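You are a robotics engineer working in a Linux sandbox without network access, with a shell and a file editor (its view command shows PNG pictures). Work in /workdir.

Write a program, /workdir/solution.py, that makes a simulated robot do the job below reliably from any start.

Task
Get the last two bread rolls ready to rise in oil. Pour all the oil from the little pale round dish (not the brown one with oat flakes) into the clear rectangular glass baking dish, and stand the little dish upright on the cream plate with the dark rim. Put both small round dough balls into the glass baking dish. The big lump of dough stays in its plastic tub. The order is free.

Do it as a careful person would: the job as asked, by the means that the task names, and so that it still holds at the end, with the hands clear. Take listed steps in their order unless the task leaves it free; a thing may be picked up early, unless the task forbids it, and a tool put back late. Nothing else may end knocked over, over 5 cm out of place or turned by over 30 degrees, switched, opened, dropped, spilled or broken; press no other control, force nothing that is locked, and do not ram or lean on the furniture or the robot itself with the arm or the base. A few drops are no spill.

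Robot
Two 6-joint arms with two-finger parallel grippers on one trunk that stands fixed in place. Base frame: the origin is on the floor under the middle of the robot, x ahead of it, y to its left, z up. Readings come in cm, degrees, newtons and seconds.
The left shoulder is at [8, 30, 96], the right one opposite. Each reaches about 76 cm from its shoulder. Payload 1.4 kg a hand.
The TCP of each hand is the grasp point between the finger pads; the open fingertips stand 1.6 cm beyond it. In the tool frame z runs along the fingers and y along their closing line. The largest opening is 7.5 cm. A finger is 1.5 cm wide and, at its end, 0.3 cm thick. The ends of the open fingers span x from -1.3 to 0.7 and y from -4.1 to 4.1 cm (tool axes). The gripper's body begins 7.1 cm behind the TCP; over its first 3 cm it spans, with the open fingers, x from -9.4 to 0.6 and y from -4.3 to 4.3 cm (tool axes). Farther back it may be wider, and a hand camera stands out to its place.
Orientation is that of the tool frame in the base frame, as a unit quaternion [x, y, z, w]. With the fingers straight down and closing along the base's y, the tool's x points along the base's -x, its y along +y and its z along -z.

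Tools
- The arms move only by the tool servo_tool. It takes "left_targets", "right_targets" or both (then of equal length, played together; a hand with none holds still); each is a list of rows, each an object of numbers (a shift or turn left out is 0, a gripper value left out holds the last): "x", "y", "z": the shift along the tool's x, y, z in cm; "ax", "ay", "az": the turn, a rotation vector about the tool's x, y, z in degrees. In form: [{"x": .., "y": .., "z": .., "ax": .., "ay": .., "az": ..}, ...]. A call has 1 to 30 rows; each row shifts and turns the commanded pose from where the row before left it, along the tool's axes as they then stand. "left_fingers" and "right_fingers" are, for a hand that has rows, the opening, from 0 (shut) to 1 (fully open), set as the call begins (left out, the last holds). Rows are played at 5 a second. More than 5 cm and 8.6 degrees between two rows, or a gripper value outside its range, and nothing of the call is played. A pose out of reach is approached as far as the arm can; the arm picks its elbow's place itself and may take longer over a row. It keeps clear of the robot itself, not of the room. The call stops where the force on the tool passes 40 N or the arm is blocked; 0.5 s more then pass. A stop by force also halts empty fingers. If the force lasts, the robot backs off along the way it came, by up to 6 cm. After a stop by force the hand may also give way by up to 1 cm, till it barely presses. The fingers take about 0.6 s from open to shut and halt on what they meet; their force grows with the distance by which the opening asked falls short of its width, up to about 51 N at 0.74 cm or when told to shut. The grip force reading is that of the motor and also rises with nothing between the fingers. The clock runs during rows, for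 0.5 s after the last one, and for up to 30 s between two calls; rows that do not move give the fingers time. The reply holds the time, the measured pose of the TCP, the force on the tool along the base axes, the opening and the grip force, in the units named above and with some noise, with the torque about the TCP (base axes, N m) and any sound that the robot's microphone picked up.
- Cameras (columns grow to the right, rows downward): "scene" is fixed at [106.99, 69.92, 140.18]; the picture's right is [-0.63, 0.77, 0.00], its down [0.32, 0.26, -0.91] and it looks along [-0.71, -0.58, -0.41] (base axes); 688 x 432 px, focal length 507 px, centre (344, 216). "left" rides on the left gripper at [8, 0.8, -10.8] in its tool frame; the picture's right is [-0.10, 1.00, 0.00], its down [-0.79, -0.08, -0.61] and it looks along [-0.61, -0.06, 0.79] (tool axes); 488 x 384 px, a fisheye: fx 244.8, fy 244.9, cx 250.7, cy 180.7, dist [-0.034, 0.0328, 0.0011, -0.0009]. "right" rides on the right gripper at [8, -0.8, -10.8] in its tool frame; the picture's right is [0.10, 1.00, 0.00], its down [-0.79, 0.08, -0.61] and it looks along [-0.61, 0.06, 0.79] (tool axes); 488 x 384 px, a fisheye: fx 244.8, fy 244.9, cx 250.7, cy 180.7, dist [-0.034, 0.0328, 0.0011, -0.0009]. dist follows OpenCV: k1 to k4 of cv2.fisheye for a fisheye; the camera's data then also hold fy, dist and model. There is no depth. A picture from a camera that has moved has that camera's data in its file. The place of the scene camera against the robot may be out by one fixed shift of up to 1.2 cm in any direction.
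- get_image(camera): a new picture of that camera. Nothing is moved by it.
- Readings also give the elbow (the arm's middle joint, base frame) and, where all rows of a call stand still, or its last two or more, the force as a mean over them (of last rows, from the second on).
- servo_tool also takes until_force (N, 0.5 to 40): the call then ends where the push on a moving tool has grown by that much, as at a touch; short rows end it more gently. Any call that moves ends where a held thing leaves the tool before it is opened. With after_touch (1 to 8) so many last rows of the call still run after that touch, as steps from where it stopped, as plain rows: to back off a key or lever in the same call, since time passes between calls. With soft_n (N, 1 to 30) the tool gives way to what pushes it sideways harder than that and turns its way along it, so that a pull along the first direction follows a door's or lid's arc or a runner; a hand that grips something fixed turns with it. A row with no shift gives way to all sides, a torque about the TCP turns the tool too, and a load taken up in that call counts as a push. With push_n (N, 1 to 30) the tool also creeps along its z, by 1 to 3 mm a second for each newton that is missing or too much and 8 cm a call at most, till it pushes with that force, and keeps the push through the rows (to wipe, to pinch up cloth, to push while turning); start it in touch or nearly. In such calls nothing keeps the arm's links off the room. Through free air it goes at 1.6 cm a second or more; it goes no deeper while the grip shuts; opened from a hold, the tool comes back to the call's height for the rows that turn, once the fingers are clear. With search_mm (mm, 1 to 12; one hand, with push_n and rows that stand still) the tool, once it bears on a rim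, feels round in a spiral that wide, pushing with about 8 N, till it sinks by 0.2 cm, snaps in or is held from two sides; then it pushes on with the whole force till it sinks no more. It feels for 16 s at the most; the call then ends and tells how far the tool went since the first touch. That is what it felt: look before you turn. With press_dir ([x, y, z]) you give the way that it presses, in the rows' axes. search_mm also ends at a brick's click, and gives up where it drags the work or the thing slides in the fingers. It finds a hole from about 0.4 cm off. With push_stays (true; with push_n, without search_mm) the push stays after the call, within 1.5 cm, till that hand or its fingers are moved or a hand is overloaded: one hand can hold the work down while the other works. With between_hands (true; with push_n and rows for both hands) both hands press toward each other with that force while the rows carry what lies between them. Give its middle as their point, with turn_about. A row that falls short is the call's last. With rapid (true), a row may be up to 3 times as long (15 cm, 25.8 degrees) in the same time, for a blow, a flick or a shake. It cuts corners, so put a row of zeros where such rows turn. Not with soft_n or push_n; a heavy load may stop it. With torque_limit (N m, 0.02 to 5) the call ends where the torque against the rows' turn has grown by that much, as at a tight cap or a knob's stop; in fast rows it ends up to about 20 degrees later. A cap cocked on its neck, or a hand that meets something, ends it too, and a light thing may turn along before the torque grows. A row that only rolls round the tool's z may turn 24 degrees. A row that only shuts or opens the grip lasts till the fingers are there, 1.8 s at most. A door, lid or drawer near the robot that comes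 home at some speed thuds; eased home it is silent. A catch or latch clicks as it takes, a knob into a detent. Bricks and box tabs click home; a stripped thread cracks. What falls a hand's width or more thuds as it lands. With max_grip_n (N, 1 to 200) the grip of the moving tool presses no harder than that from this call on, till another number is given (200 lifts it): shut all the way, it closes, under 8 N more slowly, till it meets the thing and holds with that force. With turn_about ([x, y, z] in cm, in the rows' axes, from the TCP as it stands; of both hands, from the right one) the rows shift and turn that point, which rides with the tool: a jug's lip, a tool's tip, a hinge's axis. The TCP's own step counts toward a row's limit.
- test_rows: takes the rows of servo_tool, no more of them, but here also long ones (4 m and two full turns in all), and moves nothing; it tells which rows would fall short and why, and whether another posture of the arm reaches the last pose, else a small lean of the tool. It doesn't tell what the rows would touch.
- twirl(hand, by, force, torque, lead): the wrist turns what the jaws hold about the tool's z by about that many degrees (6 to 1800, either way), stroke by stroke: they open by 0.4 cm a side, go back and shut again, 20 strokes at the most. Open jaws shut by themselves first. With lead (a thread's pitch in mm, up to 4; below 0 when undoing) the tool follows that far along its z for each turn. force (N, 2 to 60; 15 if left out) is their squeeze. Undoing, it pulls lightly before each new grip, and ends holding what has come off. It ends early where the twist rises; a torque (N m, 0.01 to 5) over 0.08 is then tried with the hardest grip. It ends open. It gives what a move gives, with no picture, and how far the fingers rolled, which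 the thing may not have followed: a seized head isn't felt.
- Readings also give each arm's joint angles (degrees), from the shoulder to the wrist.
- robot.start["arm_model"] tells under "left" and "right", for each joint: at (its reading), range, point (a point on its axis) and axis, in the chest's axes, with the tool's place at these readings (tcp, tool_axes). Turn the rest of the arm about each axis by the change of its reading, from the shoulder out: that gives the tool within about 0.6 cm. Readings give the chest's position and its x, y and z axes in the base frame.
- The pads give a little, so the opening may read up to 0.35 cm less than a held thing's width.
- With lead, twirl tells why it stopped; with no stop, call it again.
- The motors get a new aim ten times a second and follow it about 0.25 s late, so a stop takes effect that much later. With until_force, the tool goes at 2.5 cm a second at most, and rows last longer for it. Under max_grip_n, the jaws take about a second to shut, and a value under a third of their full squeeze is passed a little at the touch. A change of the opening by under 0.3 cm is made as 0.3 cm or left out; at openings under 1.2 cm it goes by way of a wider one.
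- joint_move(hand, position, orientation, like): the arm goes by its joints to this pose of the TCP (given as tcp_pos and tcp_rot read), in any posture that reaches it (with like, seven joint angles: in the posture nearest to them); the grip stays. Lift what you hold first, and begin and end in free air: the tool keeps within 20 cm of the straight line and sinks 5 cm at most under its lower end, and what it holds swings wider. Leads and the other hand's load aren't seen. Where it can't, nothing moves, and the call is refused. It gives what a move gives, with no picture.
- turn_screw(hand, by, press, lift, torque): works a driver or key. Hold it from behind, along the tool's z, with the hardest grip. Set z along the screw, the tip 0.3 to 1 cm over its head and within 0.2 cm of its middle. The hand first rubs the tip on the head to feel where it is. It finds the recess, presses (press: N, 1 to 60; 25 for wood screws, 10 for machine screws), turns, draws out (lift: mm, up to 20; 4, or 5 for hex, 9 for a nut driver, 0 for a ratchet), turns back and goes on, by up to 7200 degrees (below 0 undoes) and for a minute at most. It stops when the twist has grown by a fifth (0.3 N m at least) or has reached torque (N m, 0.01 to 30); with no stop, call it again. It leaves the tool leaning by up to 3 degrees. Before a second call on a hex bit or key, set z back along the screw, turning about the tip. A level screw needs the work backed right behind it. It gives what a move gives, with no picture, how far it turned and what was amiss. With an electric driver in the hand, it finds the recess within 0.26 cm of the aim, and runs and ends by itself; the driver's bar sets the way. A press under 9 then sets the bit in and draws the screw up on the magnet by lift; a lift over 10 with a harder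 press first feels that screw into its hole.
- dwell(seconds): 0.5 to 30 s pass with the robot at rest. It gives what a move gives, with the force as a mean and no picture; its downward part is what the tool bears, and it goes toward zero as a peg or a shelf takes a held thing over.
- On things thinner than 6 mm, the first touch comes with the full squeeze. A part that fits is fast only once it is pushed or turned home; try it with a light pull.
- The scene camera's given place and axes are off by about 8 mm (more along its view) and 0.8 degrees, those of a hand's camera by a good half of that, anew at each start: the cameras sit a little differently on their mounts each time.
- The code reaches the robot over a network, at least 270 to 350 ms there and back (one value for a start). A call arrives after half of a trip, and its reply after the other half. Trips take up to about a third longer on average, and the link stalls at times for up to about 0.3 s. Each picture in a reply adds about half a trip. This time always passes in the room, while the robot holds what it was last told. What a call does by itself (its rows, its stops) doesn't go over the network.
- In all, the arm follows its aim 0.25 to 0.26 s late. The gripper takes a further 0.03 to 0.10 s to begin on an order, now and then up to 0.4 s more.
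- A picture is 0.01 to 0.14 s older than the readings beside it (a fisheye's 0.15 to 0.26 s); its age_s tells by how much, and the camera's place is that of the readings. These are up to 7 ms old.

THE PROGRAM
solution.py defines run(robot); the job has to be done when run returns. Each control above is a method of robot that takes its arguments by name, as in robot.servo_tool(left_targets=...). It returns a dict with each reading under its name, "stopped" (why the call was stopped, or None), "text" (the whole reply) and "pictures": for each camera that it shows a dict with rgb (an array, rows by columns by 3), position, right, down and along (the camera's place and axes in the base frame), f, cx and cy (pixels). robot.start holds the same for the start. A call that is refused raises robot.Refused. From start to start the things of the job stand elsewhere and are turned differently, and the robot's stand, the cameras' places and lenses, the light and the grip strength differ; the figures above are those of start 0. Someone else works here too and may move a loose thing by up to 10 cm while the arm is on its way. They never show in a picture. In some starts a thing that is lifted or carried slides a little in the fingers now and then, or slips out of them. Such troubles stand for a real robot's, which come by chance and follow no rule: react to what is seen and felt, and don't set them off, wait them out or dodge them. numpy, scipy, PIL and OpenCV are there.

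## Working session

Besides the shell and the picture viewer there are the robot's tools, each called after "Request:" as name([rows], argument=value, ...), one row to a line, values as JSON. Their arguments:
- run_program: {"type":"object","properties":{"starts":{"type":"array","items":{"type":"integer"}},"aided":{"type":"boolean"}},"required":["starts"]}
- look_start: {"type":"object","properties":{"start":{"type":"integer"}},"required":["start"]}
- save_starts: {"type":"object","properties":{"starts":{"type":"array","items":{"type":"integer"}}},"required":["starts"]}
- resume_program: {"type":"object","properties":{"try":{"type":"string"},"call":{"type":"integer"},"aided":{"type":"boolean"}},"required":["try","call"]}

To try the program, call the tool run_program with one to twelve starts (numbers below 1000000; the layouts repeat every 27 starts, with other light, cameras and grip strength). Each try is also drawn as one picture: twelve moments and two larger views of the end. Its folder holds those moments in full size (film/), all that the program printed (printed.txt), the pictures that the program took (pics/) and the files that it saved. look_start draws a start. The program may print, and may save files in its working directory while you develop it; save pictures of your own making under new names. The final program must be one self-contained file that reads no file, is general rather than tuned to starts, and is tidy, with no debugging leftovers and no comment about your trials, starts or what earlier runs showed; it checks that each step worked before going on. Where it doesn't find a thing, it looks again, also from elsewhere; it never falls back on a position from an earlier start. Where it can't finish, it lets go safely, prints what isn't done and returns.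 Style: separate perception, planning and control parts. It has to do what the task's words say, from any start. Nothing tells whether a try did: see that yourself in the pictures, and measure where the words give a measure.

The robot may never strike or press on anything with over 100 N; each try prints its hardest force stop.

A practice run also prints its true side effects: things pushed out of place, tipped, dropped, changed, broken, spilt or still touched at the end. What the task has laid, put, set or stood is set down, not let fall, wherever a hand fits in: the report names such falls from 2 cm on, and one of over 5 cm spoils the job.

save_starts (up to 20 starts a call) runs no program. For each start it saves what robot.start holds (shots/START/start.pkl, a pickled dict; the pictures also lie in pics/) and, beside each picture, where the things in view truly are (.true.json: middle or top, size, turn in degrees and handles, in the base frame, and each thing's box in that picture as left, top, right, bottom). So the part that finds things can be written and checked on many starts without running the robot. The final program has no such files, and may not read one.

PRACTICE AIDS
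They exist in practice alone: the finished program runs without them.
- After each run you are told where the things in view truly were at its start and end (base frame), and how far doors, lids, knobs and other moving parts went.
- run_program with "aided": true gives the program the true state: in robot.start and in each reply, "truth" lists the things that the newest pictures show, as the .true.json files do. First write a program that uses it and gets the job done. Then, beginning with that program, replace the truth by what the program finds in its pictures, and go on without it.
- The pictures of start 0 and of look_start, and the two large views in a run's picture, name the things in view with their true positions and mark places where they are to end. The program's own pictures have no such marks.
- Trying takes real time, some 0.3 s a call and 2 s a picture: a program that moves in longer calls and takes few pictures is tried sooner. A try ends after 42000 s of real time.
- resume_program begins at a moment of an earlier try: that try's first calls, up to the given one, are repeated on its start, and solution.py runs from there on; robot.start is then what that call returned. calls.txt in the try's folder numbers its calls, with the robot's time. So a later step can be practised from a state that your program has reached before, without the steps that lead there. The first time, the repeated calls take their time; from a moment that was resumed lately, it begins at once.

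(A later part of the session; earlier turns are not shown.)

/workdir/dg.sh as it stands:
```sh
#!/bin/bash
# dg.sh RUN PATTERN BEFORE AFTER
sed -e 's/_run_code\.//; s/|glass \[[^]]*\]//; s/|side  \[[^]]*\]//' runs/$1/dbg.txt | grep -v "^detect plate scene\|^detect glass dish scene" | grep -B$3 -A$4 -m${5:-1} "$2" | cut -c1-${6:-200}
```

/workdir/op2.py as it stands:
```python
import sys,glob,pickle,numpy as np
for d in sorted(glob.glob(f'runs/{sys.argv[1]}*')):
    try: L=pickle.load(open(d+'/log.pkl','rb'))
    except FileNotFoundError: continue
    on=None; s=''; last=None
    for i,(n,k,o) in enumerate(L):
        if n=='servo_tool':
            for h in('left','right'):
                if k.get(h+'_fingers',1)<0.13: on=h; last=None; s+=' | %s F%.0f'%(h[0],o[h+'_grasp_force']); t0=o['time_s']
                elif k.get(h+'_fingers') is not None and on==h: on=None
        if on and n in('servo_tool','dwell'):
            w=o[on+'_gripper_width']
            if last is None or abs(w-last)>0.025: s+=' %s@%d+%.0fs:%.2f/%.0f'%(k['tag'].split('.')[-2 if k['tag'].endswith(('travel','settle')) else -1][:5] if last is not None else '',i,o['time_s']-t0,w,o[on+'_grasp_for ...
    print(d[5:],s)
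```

Request:
run_program(starts=[688880,41012,41013,41014,41015,41016,41017,41018,41019,41020,41021,41022])

```text
start 688880: the program ran to its end; ended at 252 s after 128 calls; force stops 0; side effects: none; picture: runs/036_start688880/film.png
truly, at the start (base frame, cm): oil dish middle [46.6, 0.8, 91.5], turned -172.0 degrees; glass baking dish middle [53.5, 29.2, 92.7], turned 175.0 degrees; side plate middle [62.0, 0.0, 90.9], turned -90.0 degrees; dough ball middle [60.9, 46.1, 91.5]; glass dish top [53.5, 29.2, 90.5], turned 175.0 degrees; dough ball middle [48.0, 45.9, 91.5]; right bench cupboard drawer middle [60.0, -25.0, 77.9], slid to 0.0 (shut 0.0, open 47.5)
truly, at the end (base frame, cm): oil dish middle [62.0, -0.4, 91.9], turned -155.0 degrees; glass baking dish middle [53.5, 29.2, 92.7], turned 175.0 degrees; side plate middle [62.0, 0.0, 90.9], turned -90.0 degrees; dough ball middle [55.5, 28.4, 92.1]; glass dish top [53.5, 29.2, 90.5], turned 175.0 degrees; dough ball middle [45.3, 29.1, 92.1]
truly, parts that move: right bench cupboard drawer slides from 0 (shut) to 475 (open) mm: 0 at the start, 0 to 0 on the way, 0 at the end; middle bench cupboard drawer slides from 0 (shut) to 475 (open) mm: 0 at the start, 0 to 0 on the way, 0 at the end; kitchen scale tare button slides from 0 (shut) to 2 (open) mm: -0 at the start, -0 to -0 on the way, -0 at the end

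start 41012: the program ran to its end; ended at 247 s after 126 calls; force stops 0; side effects: none; picture: runs/036_start41012/film.png
truly, at the start (base frame, cm): oil dish middle [41.8, -6.4, 91.5], turned -75.0 degrees; glass baking dish middle [53.4, 24.3, 92.7], turned 2.0 degrees; side plate middle [62.0, 0.0, 90.9], turned -90.0 degrees; dough ball middle [60.9, 46.1, 91.5]; glass dish top [53.4, 24.3, 90.5], turned 2.0 degrees; dough ball middle [48.0, 45.9, 91.5]; right bench cupboard drawer middle [60.0, -25.0, 77.9], slid to 0.0 (shut 0.0, open 47.5)
truly, at the end (base frame, cm): oil dish middle [62.0, 0.0, 91.9], turned -41.0 degrees; glass baking dish middle [53.4, 24.3, 92.7], turned 2.0 degrees; side plate middle [62.0, 0.0, 90.9], turned -90.0 degrees; dough ball middle [58.7, 25.2, 92.1]; glass dish top [53.4, 24.3, 90.5], turned 2.0 degrees; dough ball middle [49.1, 24.4, 92.1]
truly, parts that move: right bench cupboard drawer slides from 0 (shut) to 475 (open) mm: 0 at the start, 0 to 0 on the way, 0 at the end; middle bench cupboard drawer slides from 0 (shut) to 475 (open) mm: 0 at the start, 0 to 0 on the way, 0 at the end; kitchen scale tare button slides from 0 (shut) to 2 (open) mm: -0 at the start, -0 to -0 on the way, -0 at the end

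start 41013: the program ran to its end; ended at 226 s after 121 calls; force stops 0; side effects: none; picture: runs/036_start41013/film.png
truly, at the start (base frame, cm): oil dish middle [36.1, 9.3, 91.5], turned -84.0 degrees; glass baking dish middle [51.0, 30.0, 92.7], turned 0.0 degrees; side plate middle [57.0, 5.0, 90.9], turned -90.0 degrees; dough ball middle [55.9, 51.1, 91.5]; glass dish top [51.0, 30.0, 90.5], turned 0.0 degrees; dough ball middle [43.0, 50.9, 91.5]; middle bench cupboard drawer middle [55.0, 40.0, 77.9], slid to 0.0 (shut 0.0, open 47.5)
truly, at the end (base frame, cm): oil dish middle [57.4, 4.6, 91.9], turned -120.0 degrees; glass baking dish middle [51.0, 30.0, 92.7], turned 0.0 degrees; side plate middle [57.0, 5.0, 90.9], turned -90.0 degrees; dough ball middle [57.6, 31.1, 92.1]; glass dish top [51.0, 30.0, 90.5], turned 0.0 degrees; dough ball middle [44.9, 30.9, 92.1]
truly, parts that move: middle bench cupboard drawer slides from 0 (shut) to 475 (open) mm: 0 at the start, 0 to 0 on the way, 0 at the end; right bench cupboard drawer slides from 0 (shut) to 475 (open) mm: 0 at the start, 0 to 0 on the way, 0 at the end; kitchen scale tare button slides from 0 (shut) to 2 (open) mm: -0 at the start, -0 to -0 on the way, -0 at the end

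start 41014: the program ran to its end; ended at 264 s after 138 calls; force stops 0; side effects: none; picture: runs/036_start41014/film.png
truly, at the start (base frame, cm): oil dish middle [45.9, -10.7, 91.5], turned -2.0 degrees; glass baking dish middle [56.0, 25.0, 92.7], turned 0.0 degrees; side plate middle [62.0, 0.0, 90.9], turned -90.0 degrees; dough ball middle [60.9, 46.1, 91.5]; glass dish top [56.0, 25.0, 90.5], turned 0.0 degrees; dough ball middle [48.0, 45.9, 91.5]; right bench cupboard drawer middle [60.0, -25.0, 77.9], slid to 0.0 (shut 0.0, open 47.5)
truly, at the end (base frame, cm): oil dish middle [62.1, 0.2, 91.9], turned 35.0 degrees; glass baking dish middle [56.0, 25.0, 92.7], turned 0.0 degrees; side plate middle [62.0, 0.0, 90.9], turned -90.0 degrees; dough ball middle [57.6, 25.6, 92.1]; glass dish top [56.0, 25.0, 90.5], turned 0.0 degrees; dough ball middle [47.7, 25.3, 92.2]
truly, parts that move: right bench cupboard drawer slides from 0 (shut) to 475 (open) mm: 0 at the start, 0 to 0 on the way, 0 at the end; middle bench cupboard drawer slides from 0 (shut) to 475 (open) mm: 0 at the start, 0 to 0 on the way, 0 at the end; kitchen scale tare button slides from 0 (shut) to 2 (open) mm: -0 at the start, -0 to -0 on the way, -0 at the end
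stopped in row 1 (left hand): the held thing left the tool; the commanded pose is now the measured one; looking again

start 41015: the program ran to its end; ended at 279 s after 147 calls; force stops 0; side effects: none; picture: runs/036_start41015/film.png
truly, at the start (base frame, cm): oil dish middle [46.6, 0.8, 91.5], turned -172.0 degrees; glass baking dish middle [53.5, 29.2, 92.7], turned 175.0 degrees; side plate middle [62.0, 0.0, 90.9], turned -90.0 degrees; dough ball middle [60.9, 46.1, 91.5]; glass dish top [53.5, 29.2, 90.5], turned 175.0 degrees; dough ball middle [48.0, 45.9, 91.5]; right bench cupboard drawer middle [60.0, -25.0, 77.9], slid to 0.0 (shut 0.0, open 47.5)
truly, at the end (base frame, cm): oil dish middle [61.5, 0.0, 91.9], turned -160.0 degrees; glass baking dish middle [53.5, 29.2, 92.7], turned 175.0 degrees; side plate middle [62.0, 0.0, 90.9], turned -90.0 degrees; dough ball middle [55.9, 29.5, 92.1]; glass dish top [53.5, 29.2, 90.5], turned 175.0 degrees; dough ball middle [45.2, 30.5, 92.1]
truly, parts that move: right bench cupboard drawer slides from 0 (shut) to 475 (open) mm: 0 at the start, 0 to 0 on the way, 0 at the end; middle bench cupboard drawer slides from 0 (shut) to 475 (open) mm: 0 at the start, 0 to 0 on the way, 0 at the end; kitchen scale tare button slides from 0 (shut) to 2 (open) mm: -0 at the start, -0 to -0 on the way, -0 at the end
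the fingers did not get down round the dough ball; looking again

start 41016: the program ran to its end; ended at 258 s after 129 calls; force stops 0; side effects: none; picture: runs/036_start41016/film.png
truly, at the start (base frame, cm): oil dish middle [36.1, -14.0, 91.5], turned 47.0 degrees; glass baking dish middle [46.3, 20.5, 92.7], turned 177.0 degrees; side plate middle [57.0, -5.0, 90.9], turned -90.0 degrees; dough ball middle [55.9, 41.1, 91.5]; glass dish top [46.3, 20.5, 90.5], turned 177.0 degrees; dough ball middle [43.0, 40.9, 91.5]; right bench cupboard drawer middle [55.0, -30.0, 77.9], slid to 0.0 (shut 0.0, open 47.5); middle bench cupboard drawer middle [55.0, 30.0, 77.9], slid to 0.0 (shut 0.0, open 47.5)
truly, at the end (base frame, cm): oil dish middle [57.7, -5.5, 91.9], turned 97.0 degrees; glass baking dish middle [46.3, 20.5, 92.7], turned 177.0 degrees; side plate middle [57.0, -5.0, 90.9], turned -90.0 degrees; dough ball middle [55.0, 40.8, 91.5]; glass dish top [46.3, 20.5, 90.5], turned 177.0 degrees; dough ball middle [37.9, 21.6, 92.1]
truly, parts that move: right bench cupboard drawer slides from 0 (shut) to 475 (open) mm: 0 at the start, 0 to 0 on the way, 0 at the end; middle bench cupboard drawer slides from 0 (shut) to 475 (open) mm: 0 at the start, 0 to 0 on the way, 0 at the end; kitchen scale tare button slides from 0 (shut) to 2 (open) mm: -0 at the start, -0 to -0 on the way, -0 at the end
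the dough ball has slipped out; looking again

start 41017: the program ran to its end; ended at 225 s after 122 calls; force stops 0; side effects: none; picture: runs/036_start41017/film.png
truly, at the start (base frame, cm): oil dish middle [39.4, -14.9, 91.5], turned -123.0 degrees; glass baking dish middle [52.6, 15.8, 92.7], turned 2.0 degrees; side plate middle [62.0, -10.0, 90.9], turned -90.0 degrees; dough ball middle [60.9, 36.1, 91.5]; glass dish top [52.6, 15.8, 90.5], turned 2.0 degrees; dough ball middle [48.0, 35.9, 91.5]; right bench cupboard drawer middle [60.0, -35.0, 77.9], slid to 0.0 (shut 0.0, open 47.5); middle bench cupboard drawer middle [60.0, 25.0, 77.9], slid to 0.0 (shut 0.0, open 47.5)
truly, at the end (base frame, cm): oil dish middle [62.1, -10.0, 91.9], turned -133.0 degrees; glass baking dish middle [52.6, 15.8, 92.7], turned 2.0 degrees; side plate middle [62.0, -10.0, 90.9], turned -90.0 degrees; dough ball middle [55.6, 14.9, 92.1]; glass dish top [52.6, 15.8, 90.5], turned 2.0 degrees; dough ball middle [45.6, 14.3, 92.1]
truly, parts that move: right bench cupboard drawer slides from 0 (shut) to 475 (open) mm: 0 at the start, 0 to 0 on the way, 0 at the end; middle bench cupboard drawer slides from 0 (shut) to 475 (open) mm: 0 at the start, 0 to 0 on the way, 0 at the end; kitchen scale tare button slides from 0 (shut) to 2 (open) mm: -0 at the start, -0 to -0 on the way, -0 at the end

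start 41018: the program ran to its end; ended at 268 s after 135 calls; force stops 0; side effects: none; picture: runs/036_start41018/film.png
truly, at the start (base frame, cm): oil dish middle [46.4, -0.9, 91.5], turned 14.0 degrees; glass baking dish middle [51.8, 26.5, 92.7], turned -166.0 degrees; side plate middle [62.0, 0.0, 90.9], turned -90.0 degrees; dough ball middle [60.9, 46.1, 91.5]; glass dish top [51.8, 26.5, 90.5], turned -166.0 degrees; dough ball middle [48.0, 45.9, 91.5]; right bench cupboard drawer middle [60.0, -25.0, 77.9], slid to 0.0 (shut 0.0, open 47.5)
truly, at the end (base frame, cm): oil dish middle [62.0, 0.0, 91.9], turned 24.0 degrees; glass baking dish middle [51.8, 26.5, 92.7], turned -166.0 degrees; side plate middle [62.0, 0.0, 90.9], turned -90.0 degrees; dough ball middle [54.4, 27.6, 92.1]; glass dish top [51.8, 26.5, 90.5], turned -166.0 degrees; dough ball middle [45.1, 25.2, 92.1]
truly, parts that move: right bench cupboard drawer slides from 0 (shut) to 475 (open) mm: 0 at the start, 0 to 0 on the way, 0 at the end; middle bench cupboard drawer slides from 0 (shut) to 475 (open) mm: 0 at the start, 0 to 0 on the way, 0 at the end; kitchen scale tare button slides from 0 (shut) to 2 (open) mm: -0 at the start, -0 to -0 on the way, -0 at the end

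start 41019: the program ran to its end; ended at 255 s after 129 calls; force stops 0; side effects: none; picture: runs/036_start41019/film.png
truly, at the start (base frame, cm): oil dish middle [42.8, -11.2, 91.5], turned 175.0 degrees; glass baking dish middle [52.9, 20.3, 92.7], turned -6.0 degrees; side plate middle [62.0, -5.0, 90.9], turned -90.0 degrees; dough ball middle [60.9, 41.1, 91.5]; glass dish top [52.9, 20.3, 90.5], turned -6.0 degrees; dough ball middle [48.0, 40.9, 91.5]; right bench cupboard drawer middle [60.0, -30.0, 77.9], slid to 0.0 (shut 0.0, open 47.5)
truly, at the end (base frame, cm): oil dish middle [61.7, -4.9, 91.9], turned -132.0 degrees; glass baking dish middle [52.9, 20.3, 92.7], turned -6.0 degrees; side plate middle [62.0, -5.0, 90.9], turned -90.0 degrees; dough ball middle [56.0, 18.9, 92.1]; glass dish top [52.9, 20.3, 90.5], turned -6.0 degrees; dough ball middle [45.9, 19.3, 92.2]
truly, parts that move: right bench cupboard drawer slides from 0 (shut) to 475 (open) mm: 0 at the start, 0 to 0 on the way, 0 at the end; middle bench cupboard drawer slides from 0 (shut) to 475 (open) mm: 0 at the start, 0 to 0 on the way, 0 at the end; kitchen scale tare button slides from 0 (shut) to 2 (open) mm: -0 at the start, -0 to -0 on the way, -0 at the end

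start 41020: the program ran to its end; ended at 441 s after 207 calls; force stops 0; side effects: none; picture: runs/036_start41020/film.png
truly, at the start (base frame, cm): oil dish middle [40.5, -10.7, 91.5], turned 40.0 degrees; glass baking dish middle [52.5, 14.8, 92.7], turned 178.0 degrees; side plate middle [62.0, -10.0, 90.9], turned -90.0 degrees; dough ball middle [60.9, 36.1, 91.5]; glass dish top [52.5, 14.8, 90.5], turned 178.0 degrees; dough ball middle [48.0, 35.9, 91.5]; right bench cupboard drawer middle [60.0, -35.0, 77.9], slid to 0.0 (shut 0.0, open 47.5); middle bench cupboard drawer middle [60.0, 25.0, 77.9], slid to 0.0 (shut 0.0, open 47.5)
truly, at the end (base frame, cm): oil dish middle [62.4, -9.7, 91.9], turned 21.0 degrees; glass baking dish middle [52.5, 14.8, 92.7], turned 178.0 degrees; side plate middle [62.0, -10.0, 90.9], turned -90.0 degrees; dough ball middle [57.0, 15.5, 92.1]; glass dish top [52.5, 14.8, 90.5], turned 178.0 degrees; dough ball middle [47.9, 35.6, 91.7]
truly, parts that move: right bench cupboard drawer slides from 0 (shut) to 475 (open) mm: 0 at the start, 0 to 0 on the way, 0 at the end; middle bench cupboard drawer slides from 0 (shut) to 475 (open) mm: 0 at the start, 0 to 0 on the way, 0 at the end; kitchen scale tare button slides from 0 (shut) to 2 (open) mm: -0 at the start, -0 to -0 on the way, -0 at the end
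stopped in row 7 (left hand): the held thing left the tool; the commanded pose is now the measured one; looking again
the dough ball has slipped out; looking again
no dough ball was found; looking again
no dough ball was found; looking again
no dough ball was found; looking again
Not done: only 1 of the 2 dough balls are seen in the glass dish

start 41021: the program ran to its end; ended at 253 s after 127 calls; force stops 0; side effects: none; picture: runs/036_start41021/film.png
truly, at the start (base frame, cm): oil dish middle [40.2, -10.6, 91.5], turned 158.0 degrees; glass baking dish middle [51.0, 25.0, 92.7], turned 0.0 degrees; side plate middle [57.0, 0.0, 90.9], turned -90.0 degrees; dough ball middle [55.9, 46.1, 91.5]; glass dish top [51.0, 25.0, 90.5], turned 0.0 degrees; dough ball middle [43.0, 45.9, 91.5]; middle bench cupboard drawer middle [55.0, 35.0, 77.9], slid to 0.0 (shut 0.0, open 47.5)
truly, at the end (base frame, cm): oil dish middle [57.1, 0.2, 91.9], turned -159.0 degrees; glass baking dish middle [51.0, 25.0, 92.7], turned 0.0 degrees; side plate middle [57.0, 0.0, 90.9], turned -90.0 degrees; dough ball middle [55.0, 25.5, 92.1]; glass dish top [51.0, 25.0, 90.5], turned 0.0 degrees; dough ball middle [44.7, 25.3, 92.1]
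truly, parts that move: middle bench cupboard drawer slides from 0 (shut) to 475 (open) mm: 0 at the start, 0 to 0 on the way, 0 at the end; right bench cupboard drawer slides from 0 (shut) to 475 (open) mm: 0 at the start, 0 to 0 on the way, 0 at the end; kitchen scale tare button slides from 0 (shut) to 2 (open) mm: -0 at the start, -0 to -0 on the way, -0 at the end

start 41022: the program ran to its end; ended at 254 s after 129 calls; force stops 0; side effects: none; picture: runs/036_start41022/film.png
truly, at the start (base frame, cm): oil dish middle [41.2, -5.2, 91.5], turned -102.0 degrees; glass baking dish middle [50.0, 23.8, 92.7], turned 179.0 degrees; side plate middle [57.0, 0.0, 90.9], turned -90.0 degrees; dough ball middle [55.9, 46.1, 91.5]; glass dish top [50.0, 23.8, 90.5], turned 179.0 degrees; dough ball middle [43.0, 45.9, 91.5]; middle bench cupboard drawer middle [55.0, 35.0, 77.9], slid to 0.0 (shut 0.0, open 47.5)
truly, at the end (base frame, cm): oil dish middle [57.5, 0.1, 91.9], turned -65.0 degrees; glass baking dish middle [50.0, 23.8, 92.7], turned 179.0 degrees; side plate middle [57.0, 0.0, 90.9], turned -90.0 degrees; dough ball middle [57.8, 23.5, 92.1]; glass dish top [50.0, 23.8, 90.5], turned 179.0 degrees; dough ball middle [44.9, 23.5, 92.1]; middle bench cupboard drawer middle [55.0, 35.0, 77.9], slid to 0.0 (shut 0.0, open 47.5)
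truly, parts that move: middle bench cupboard drawer slides from 0 (shut) to 475 (open) mm: 0 at the start, 0 to 0 on the way, 0 at the end; right bench cupboard drawer slides from 0 (shut) to 475 (open) mm: 0 at the start, 0 to 0 on the way, 0 at the end; kitchen scale tare button slides from 0 (shut) to 2 (open) mm: -0 at the start, -0 to -0 on the way, -0 at the end
```

```bash
cd /workdir; python op2.py 036 | cut -c1-200; grep -H MISHAP runs/036_*/dbg.txt | cut -c1-200; grep -h cpu runs/036_*/dbg.txt | tr '\n' ' '
```

```text
036_start41012  | l F60 @24+0s:0.94/60
036_start41013  | l F51 @24+0s:1.02/51 pick_@26+2s:0.99/51
036_start41014  | l F53 @22+0s:0.99/53 pick_@25+4s:1.10/0 pick_@27+8s:0.92/53 pour@30+17s:0.81/53 pour@34+22s:0.71/53 pour@40+34s:0.16/53
036_start41015  | l F57 @25+0s:0.99/57
036_start41016  | l F58 @26+0s:1.04/58 pick_@31+8s:1.00/58 stand@45+51s:0.96/57
036_start41017  | r F57 @21+0s:0.99/57 pick_@23+2s:0.92/58
036_start41018  | l F57 @25+0s:0.99/57 pick_@28+4s:0.96/57 pour@36+25s:0.93/57
036_start41019  | l F58 @25+0s:1.00/58 pick_@30+8s:0.96/60 pour@40+35s:0.93/59
036_start41020  | r F55 @22+0s:1.00/55
036_start41021  | l F54 @23+0s:1.08/54 pick_@25+2s:1.01/53
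036_start41022  | l F52 @23+0s:1.06/52 pick_@28+8s:1.03/52
036_start688880  | l F57 @23+0s:1.08/57 pick_@25+2s:0.99/57 touch@51+65s:0.96/57
runs/036_start41014/dbg.txt:MISHAP stopped in row 1 (left hand): the held thing left the tool; the commanded pose is now the measured one
runs/036_start41015/dbg.txt:MISHAP the fingers did not get down round the dough ball
runs/036_start41016/dbg.txt:MISHAP the dough ball has slipped out
runs/036_start41020/dbg.txt:MISHAP stopped in row 7 (left hand): the held thing left the tool; the commanded pose is now the measured one
runs/036_start41020/dbg.txt:MISHAP the dough ball has slipped out
runs/036_start41020/dbg.txt:MISHAP no dough ball was found
runs/036_start41020/dbg.txt:MISHAP no dough ball was found
runs/036_start41020/dbg.txt:MISHAP no dough ball was found
cpu 27 cpu 28 cpu 30 cpu 32 cpu 26 cpu 25 cpu 28 cpu 27 cpu 51 cpu 28 cpu 27 cpu 31 
```

```bash
cd /workdir; ./dg.sh 036_start41016 "MISHAP" 22 45 1 190; echo ======; ./dg.sh 036_start41020 "MISHAP" 16 50 1 190
```

```text
  left t=210.9 aim [ 57.76  40.81 100.14] lag [-0.27  0.08 -1.74] [-0.8  2.6 -0.2] open 6.80 F [10.2, 2.4, 2.2] 
PIC #106 left do_balls.pick_ball.hover_over_ball 
detect dough ball hand [('0.70*', [57.0, 41.4, 0.0]), ('0.70', [56.9, 41.4, 0.0]), ('0.70', [57.0, 41.4, 0.0])] [-0.03  0.13] [57.01 41.38 93.05]
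PIC #107 scene pick_ball.hover_over_ball.glance 
  left t=215.1 aim [57.33 41.31 99.18] lag [-0.1  -0.09 -1.46] [-0.8  2.3 -0.1] open 6.80 F [12.0, 2.1, 3.1] 
  left t=217.2 aim [57.16 41.48 98.91] lag [1.1  0.11 0.85] [ 0.5 -3.2 -0.1] open 6.80 F [-7.1, -1.1, -3.7] 
PIC #110 left do_balls.pick_ball 
detect dough ball hand [('0.69*', [58.4, 42.0, 0.0]), ('0.69', [58.4, 42.0, 0.0]), ('0.24', [55.1, 39.0, 0.0])] [-0.02  0.01] [58.43 42.01 93.74]
  left t=221.0 aim [57.37 41.91 93.87] lag [ 0.11 -0.02 -0.85] [-0.2  0.8  0.1] open 6.80 F [7.2, 1.4, 1.3] 
  left t=223.0 aim [58.37 42.04 93.27] lag [0.07 0.05 0.14] [ 0.3 -0.2 -0.1] open 6.80 F [-11.5, -2.9, -3.1] 
  left t=224.5 aim [58.41 41.97 92.67] lag [0.1  0.14 0.59] [ 0.5 -0.9 -0.3] open 6.80 F [-11.2, -2.5, -2.4] 
  left t=226.3 aim [58.38 41.89 92.07] lag [-0.82 -0.01 -0.81] [-0.6  2.9 -0.4] open 6.80 F [12.5, 2.6, 4.3] 
  left t=228.1 aim [59.3  42.03 91.47] lag [-0.57 -0.14  1.35] [-0.1  0.2 -0.7] open 6.80 F [-12.5, -1.6, 0.2] 
  left t=229.7 aim [59.3  42.03 92.82] lag [-0.27 -0.02 -0.9 ] [-0.5  1.6 -0.6] open 6.80 F [4.3, 0.6, 1.2] 
PIC #117 left do_balls.pick_ball 
  left t=234.0 aim [59.3  42.03 92.82] lag [0.08 0.1  0.25] [-0.1 -0.3 -0.2] open 2.88 F [-6.3, -1.4, -1.9] 
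  wait open 2.88
PIC #120 left do_balls.pick_ball 
  left t=238.8 aim [59.3  42.03 94.82] lag [-0.17  0.02 -1.85] [-0.7  2.6 -0.4] open 2.88 F [11.2, 3.3, 0.5] 
  wait open 2.88
PIC #123 left do_balls.lay_ball_in_glass.watch_ball 
dough in fingers 1.9867871 39.084915
MISHAP the dough ball has slipped out
  left t=246.5 aim [ 28.  46. 112.] lag [0.37 0.4  0.17] [ 0.6 -0.2  0. ] open 2.88 F [3.3, 2.1, 5.0] 
PIC #125 scene count_balls.take_stock.glance 
PIC #126 scene do_balls.count_balls.take_stock 
detect dough ball scene [('0.75*', [55.1, 41.1, 0.0]), ('0.62*', [36.3, 22.2, 0.0]), ('0.60c', [58.3, -5.0, 0.0]), ('0.51c', [37.4, 27.3, 0.0])]
  left t=252.6 aim [ 36.93  22.87 112.  ] lag [-0.2   0.25 -0.12] [-0.2  0.2 -0.2] open 7.50 F [-4.5, 2.5, -6.4] 
PIC #128 left do_balls.count_balls.look_down_on 
detect dough ball hand [('0.71*', [57.0, 38.1, 0.0]), ('0.53*', [40.1, 19.6, 0.0]), ('0.53', [40.1, 19.6, 0.0]), ('0.51*', [55.6, 10.1, 0.0])] [-0.16  0.02] [57.02 38.07 92.24]
  left t=257.8 aim [ 28.  46. 112.] lag [-0.08  0.22 -0.15] [ 0.   0.1 -0.2] open 7.50 F [-1.5, -2.5, -3.1] 
cpu 26
======
PIC #65 scene pick_ball.hover_over_ball.glance 
  left t=130.3 aim [48.74 35.75 95.87] lag [ 0.01  0.18 -0.17] [-0.2  0.6 -0.3] open 6.80 F [8.3, 1.3, 2.2] 
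  left t=131.6 aim [48.38 35.47 96.18] lag [ 0.02  0.09 -0.53] [-0.3  0.9 -0.4] open 6.80 F [6.0, 1.6, 1.3] 
PIC #68 left do_balls.pick_ball 
detect dough ball hand [('0.79*', [48.0, 35.7, 0.0]), ('0.79', [48.0, 35.7, 0.0]), ('0.31c', [54.0, 32.9, 0.0])] [-0.02  0.09] [47.95 35.7  91.76]
  left t=134.3 aim [47.99 35.62 93.28] lag [ 0.   -0.01 -0.28] [-0.3  1.1 -0.3] open 6.80 F [5.7, 0.5, 1.5] 
  left t=135.8 aim [48.   35.73 92.68] lag [ 0.04 -0.08 -0.27] [-0.1  0.7 -0.1] open 6.80 F [5.7, 1.4, 0.7] 
  left t=137.2 aim [47.97 35.79 92.08] lag [-0.03 -0.02 -0.07] [0.  0.5 0.3] open 6.80 F [2.1, 0.1, -0.2] 
  left t=138.7 aim [48.03 35.73 91.48] lag [-0.05  0.05  0.49] [0.1 0.1 0.2] open 6.78 F [3.3, 0.3, 3.9] 
  left t=140.2 aim [48.06 35.66 90.88] lag [-0.08  0.05  1.05] [ 0.3 -0.6  0. ] open 6.78 F [-0.1, 0.9, 4.6] 
  left t=141.8 aim [48.06 35.66 91.93] lag [-0.08  0.06  0.29] [ 0.3 -0.4  0.1] open 6.80 F [-4.4, -0.7, -1.4] 
PIC #75 left do_balls.pick_ball 
  left t=145.7 aim [48.06 35.66 91.93] lag [-0.08 -0.    0.18] [ 0.2 -0.1  0. ] open 3.74 F [-4.8, -1.5, -0.1] 
  wait open 3.74
PIC #78 left do_balls.pick_ball 
  left t=151.4 aim [48.06 35.66 93.93] lag [-0.08 -0.03 -0.13] [-0.1  0.4 -0. ] open 3.04 F [-0.6, -0.8, -0.9] stopped in row 7 (left hand): the held thing left the tool; the commanded pose 
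MISHAP stopped in row 7 (left hand): the held thing left the tool; the commanded pose is now the measured one
  wait open 2.96
PIC #81 left recover.watch_ball 
dough in fingers 18.170992 75.20095
PIC #82 left do_balls.lay_ball_in_glass.watch_ball 
dough in fingers 17.737064 75.47923
ball place [44.07 15.26 92.25] room 3.2 lift 0.0 margin 41.4 tipped 0
  left t=159.0 aim [ 44.12  15.24 100.72] lag [-0.06  0.2   0.14] [-0.2 -0.1  0.4] open 2.96 F [-4.4, 3.0, -3.3] 
PIC #84 scene do_balls.lay_ball_in_glass.glance 
PIC #85 left do_balls.lay_ball_in_glass.watch_ball 
dough in fingers 10.651641 66.02245
  left t=163.7 aim [44.17 15.04 92.88] lag [0.06 0.01 0.35] [-0.4 -0.2  0.3] open 2.96 F [-6.2, 2.2, -1.9] 
PIC #87 left do_balls.lay_ball_in_glass.watch_ball 
dough in fingers 7.4399767 73.978645
MISHAP the dough ball has slipped out
  left t=169.7 aim [ 28.  46. 112.] lag [ 0.07  0.   -0.21] [-0.3  0.2  0.2] open 2.96 F [0.4, -2.1, -2.0] 
PIC #89 scene count_balls.take_stock.glance 
PIC #90 scene do_balls.count_balls.take_stock 
detect dough ball scene [('0.59c', [60.1, -6.3, 0.0]), ('0.58*', [59.0, 38.2, 0.0]), ('0.54', [45.4, 37.6, 0.0]), ('0.52c', [30.1, 39.0, 0.0])]
  left t=176.3 aim [ 43.06  17.9  112.  ] lag [0.09 0.17 0.09] [-0.3 -0.4  0. ] open 7.50 F [-7.3, 3.3, -7.4] 
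PIC #92 left do_balls.count_balls.look_down_on 
detect dough ball hand [('0.51c', [61.3, 7.2, 0.0]), ('0.51c', [61.2, 7.3, 0.0]), ('0.45c', [58.0, 14.1, 0.0]), ('0.45c', [57.9, 14.1, 0.0])]
PIC #93 scene do_balls.take_stock.glance 
PIC #94 scene do_balls.take_stock 
detect dough ball scene [('0.60*', [59.1, 38.1, 0.0]), ('0.59c', [60.2, -6.4, 0.0]), ('0.52c', [30.0, 39.1, 0.0]), ('0.49', [45.8, 37.2, 0.0])]
PIC #95 scene do_balls.search 
detect dough ball scene [('0.59c', [60.2, -6.3, 0.0]), ('0.59*', [59.0, 38.1, 0.0]), ('0.50*', [45.9, 37.1, 0.0]), ('0.49c', [32.9, 12.8, 0.0])]
  left t=184.0 aim [ 37.03  35.53 109.  ] lag [ 0.21 -0.01  0.  ] [-0.1 -0.  -0. ] open 7.50 F [3.6, 0.5, 3.2] 
PIC #97 left do_balls.search.look_down_on 
detect dough ball hand [('0.69*', [61.5, 38.1, 0.0]), ('0.69', [61.5, 38.1, 0.0]), ('0.45c', [59.7, 23.1, 0.0]), ('0.40c', [43.5, 21.4, 0.0])] [-0.02 -0.02] [61.51 38.07 92.  ]
PIC #98 scene pick_ball.hover_over_ball.choose_ball_grip 
detect dough ball scene [('0.56*', [59.0, 38.2, 0.0]), ('0.56', [59.0, 38.2, 0.0])]
ball pick [ 0. 25.  0.] room 4.9 lift -0.0 margin 27.0
  left t=189.8 aim [ 61.62  38.08 100.12] lag [-0.08  0.09 -0.24] [-0.   0.2  0.3] open 6.80 F [9.0, 1.8, 3.1] 
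PIC #100 left do_balls.pick_ball.hover_over_ball 
detect dough ball hand [('0.71*', [61.1, 35.4, 0.0]), ('0.71', [61.0, 35.4, 0.0]), ('0.20', [56.7, 38.8, 0.0])] [0.01 0.1 ] [61.11 35.41 92.34]
PIC #101 scene pick_ball.hover_over_ball.glance 
  left t=194.1 aim [61.3  35.33 96.95] lag [0.15 0.14 0.65] [ 0.  -0.9 -0.2] open 6.80 F [-1.3, -0.2, -0.1] 
  left t=196.0 aim [61.07 35.29 96.06] lag [0.08 0.09 0.56] [-0.2 -0.7 -0.1] open 6.80 F [-9.8, -0.7, -1.0] 
PIC #104 left do_balls.pick_ball 
detect dough ball hand [('0.77*', [60.6, 35.5, 0.0]), ('0.77', [60.6, 35.5, 0.0]), ('0.77', [60.6, 35.5, 0.0])] [-0.03  0.19] [60.65 35.49 92.25]
  left t=198.9 aim [60.69 35.42 92.66] lag [-0.04 -0.14  0.28] [-0.3 -0.2  0.1] open 6.80 F [4.8, 0.6, 1.9] 
  left t=200.4 aim [60.8  35.64 92.06] lag [-0.15 -0.1   0.16] [-0.3  0.4  0. ] open 6.80 F [12.1, -0.1, 4.4] 
  left t=201.8 aim [60.92 35.61 91.46] lag [-0.31 -0.14  0.7 ] [-0.2  0.4 -0. ] open 6.80 F [4.1, 0.4, 2.3] 
  left t=203.3 aim [61.07 35.65 90.86] lag [-0.44 -0.2   1.28] [-0.1  0.2 -0.1] open 6.78 F [6.1, 1.0, 6.9] 
  left t=204.9 aim [61.07 35.65 92.14] lag [ 0.07 -0.15  0.08] [-0.2 -0.4 -0.1] open 6.80 F [9.6, 1.9, 4.4] 
PIC #110 left do_balls.pick_ball 
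  left t=208.1 aim [61.07 35.65 92.14] lag [-0.05 -0.14  0.03] [-0.3 -0.  -0. ] open 4.44 F [0.4, 0.2, -0.8] 
  wait open 4.42
PIC #113 left do_balls.pick_ball 
  left t=212.7 aim [61.07 35.65 94.14] lag [-0.14 -0.14 -0.44] [-0.3  0.5 -0.1] open 4.05 F [-2.3, -0.1, -1.0] 
```

```bash
cd /workdir; cat pv.py | head -20; python pv.py 036_start41016 106 110 117 120 128 126; cp v/a.png v/b.png; python pv.py 036_start41020 68 75 78 81 85 87 97 92; grep -A3 "search.look_down_on" runs/036_start41020/dbg.txt | grep "detect dough ball hand" | cut -c1-170 | sed -n 2,12p
```

```text
# pv.py RUN i j k ...   montage of logged pictures
from dev import *
L=pickle.load(open(glob.glob('runs/'+sys.argv[1])[0]+'/log.pkl','rb')); ims=[];lab=[]
zoom='z' in sys.argv
for i in [int(a) for a in sys.argv[2:] if a!='z']:
    for c,p in L[i][2]['pictures'].items():
        im=p['rgb']
        im=cv2.resize(im[60:250,150:350],None,fx=2,fy=2,interpolation=cv2.INTER_CUBIC) if zoom else cv2.resize(im,(488,384)) if len(sys.argv)>4 else im
        ims.append(im);lab.append('%d %s'%(i,L[i][1].get('tag','').split('.')[-1]))
show(ims,min(len(ims),4),lab)
detect dough ball hand [('0.69*', [61.5, 38.1, 0.0]), ('0.69', [61.5, 38.1, 0.0]), ('0.45c', [59.7, 23.1, 0.0]), ('0.40c', [43.5, 21.4, 0.0])] [-0.02 -0.02] [61.51 38.07 
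detect dough ball hand [('0.60c', [56.4, -5.6, 0.0]), ('0.60c', [56.4, -5.6, 0.0]), ('0.49c', [55.5, -10.2, 0.0]), ('0.49c', [55.5, -10.2, 0.0])]
detect dough ball hand [('0.39c', [57.9, 29.8, 0.0]), ('0.39c', [57.9, 29.8, 0.0]), ('0.34c', [56.5, 52.0, 0.0]), ('0.34c', [56.5, 52.0, 0.0])]
detect dough ball hand [('0.45c', [65.2, 11.3, 0.0]), ('0.42c', [59.4, 3.1, 0.0]), ('0.42c', [59.4, 3.2, 0.0]), ('0.42c', [59.3, 3.2, 0.0])]
detect dough ball hand [('0.46c', [72.8, -8.7, 0.0]), ('0.45c', [61.8, -7.7, 0.0]), ('0.43c', [61.5, -9.1, 0.0]), ('0.39c', [63.1, -10.3, 0.0])]
detect dough ball hand [('0.32c', [79.3, 44.4, 0.0]), ('0.31c', [73.6, 55.2, 0.0]), ('0.31c', [73.8, 55.2, 0.0]), ('0.31c', [73.7, 55.2, 0.0])]
detect dough ball hand [('0.47', [58.1, 14.2, 0.0]), ('0.47', [58.1, 14.1, 0.0]), ('0.46c', [65.0, 9.8, 0.0]), ('0.43c', [69.7, 15.9, 0.0])]
detect dough ball hand [('0.41c', [62.2, -29.6, 0.0]), ('0.41c', [62.0, -29.5, 0.0]), ('0.40c', [62.4, -24.8, 0.0]), ('0.36c', [62.8, -20.5, 0.0])]
detect dough ball hand [('0.29c', [65.1, 51.1, 0.0]), ('0.29c', [65.1, 51.1, 0.0]), ('0.28c', [64.8, 56.1, 0.0]), ('0.26c', [50.6, 70.9, 0.0])]
detect dough ball hand [('0.40c', [43.7, 21.2, 0.0]), ('0.40c', [43.6, 21.2, 0.0]), ('0.34c', [59.2, 30.5, 0.0]), ('0.34c', [57.3, 30.9, 0.0])]
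detect dough ball hand [('0.56c', [56.6, -5.5, 0.0]), ('0.56c', [56.6, -5.5, 0.0]), ('0.54c', [55.7, -10.2, 0.0]), ('0.54c', [55.6, -10.2, 0.0])]
```

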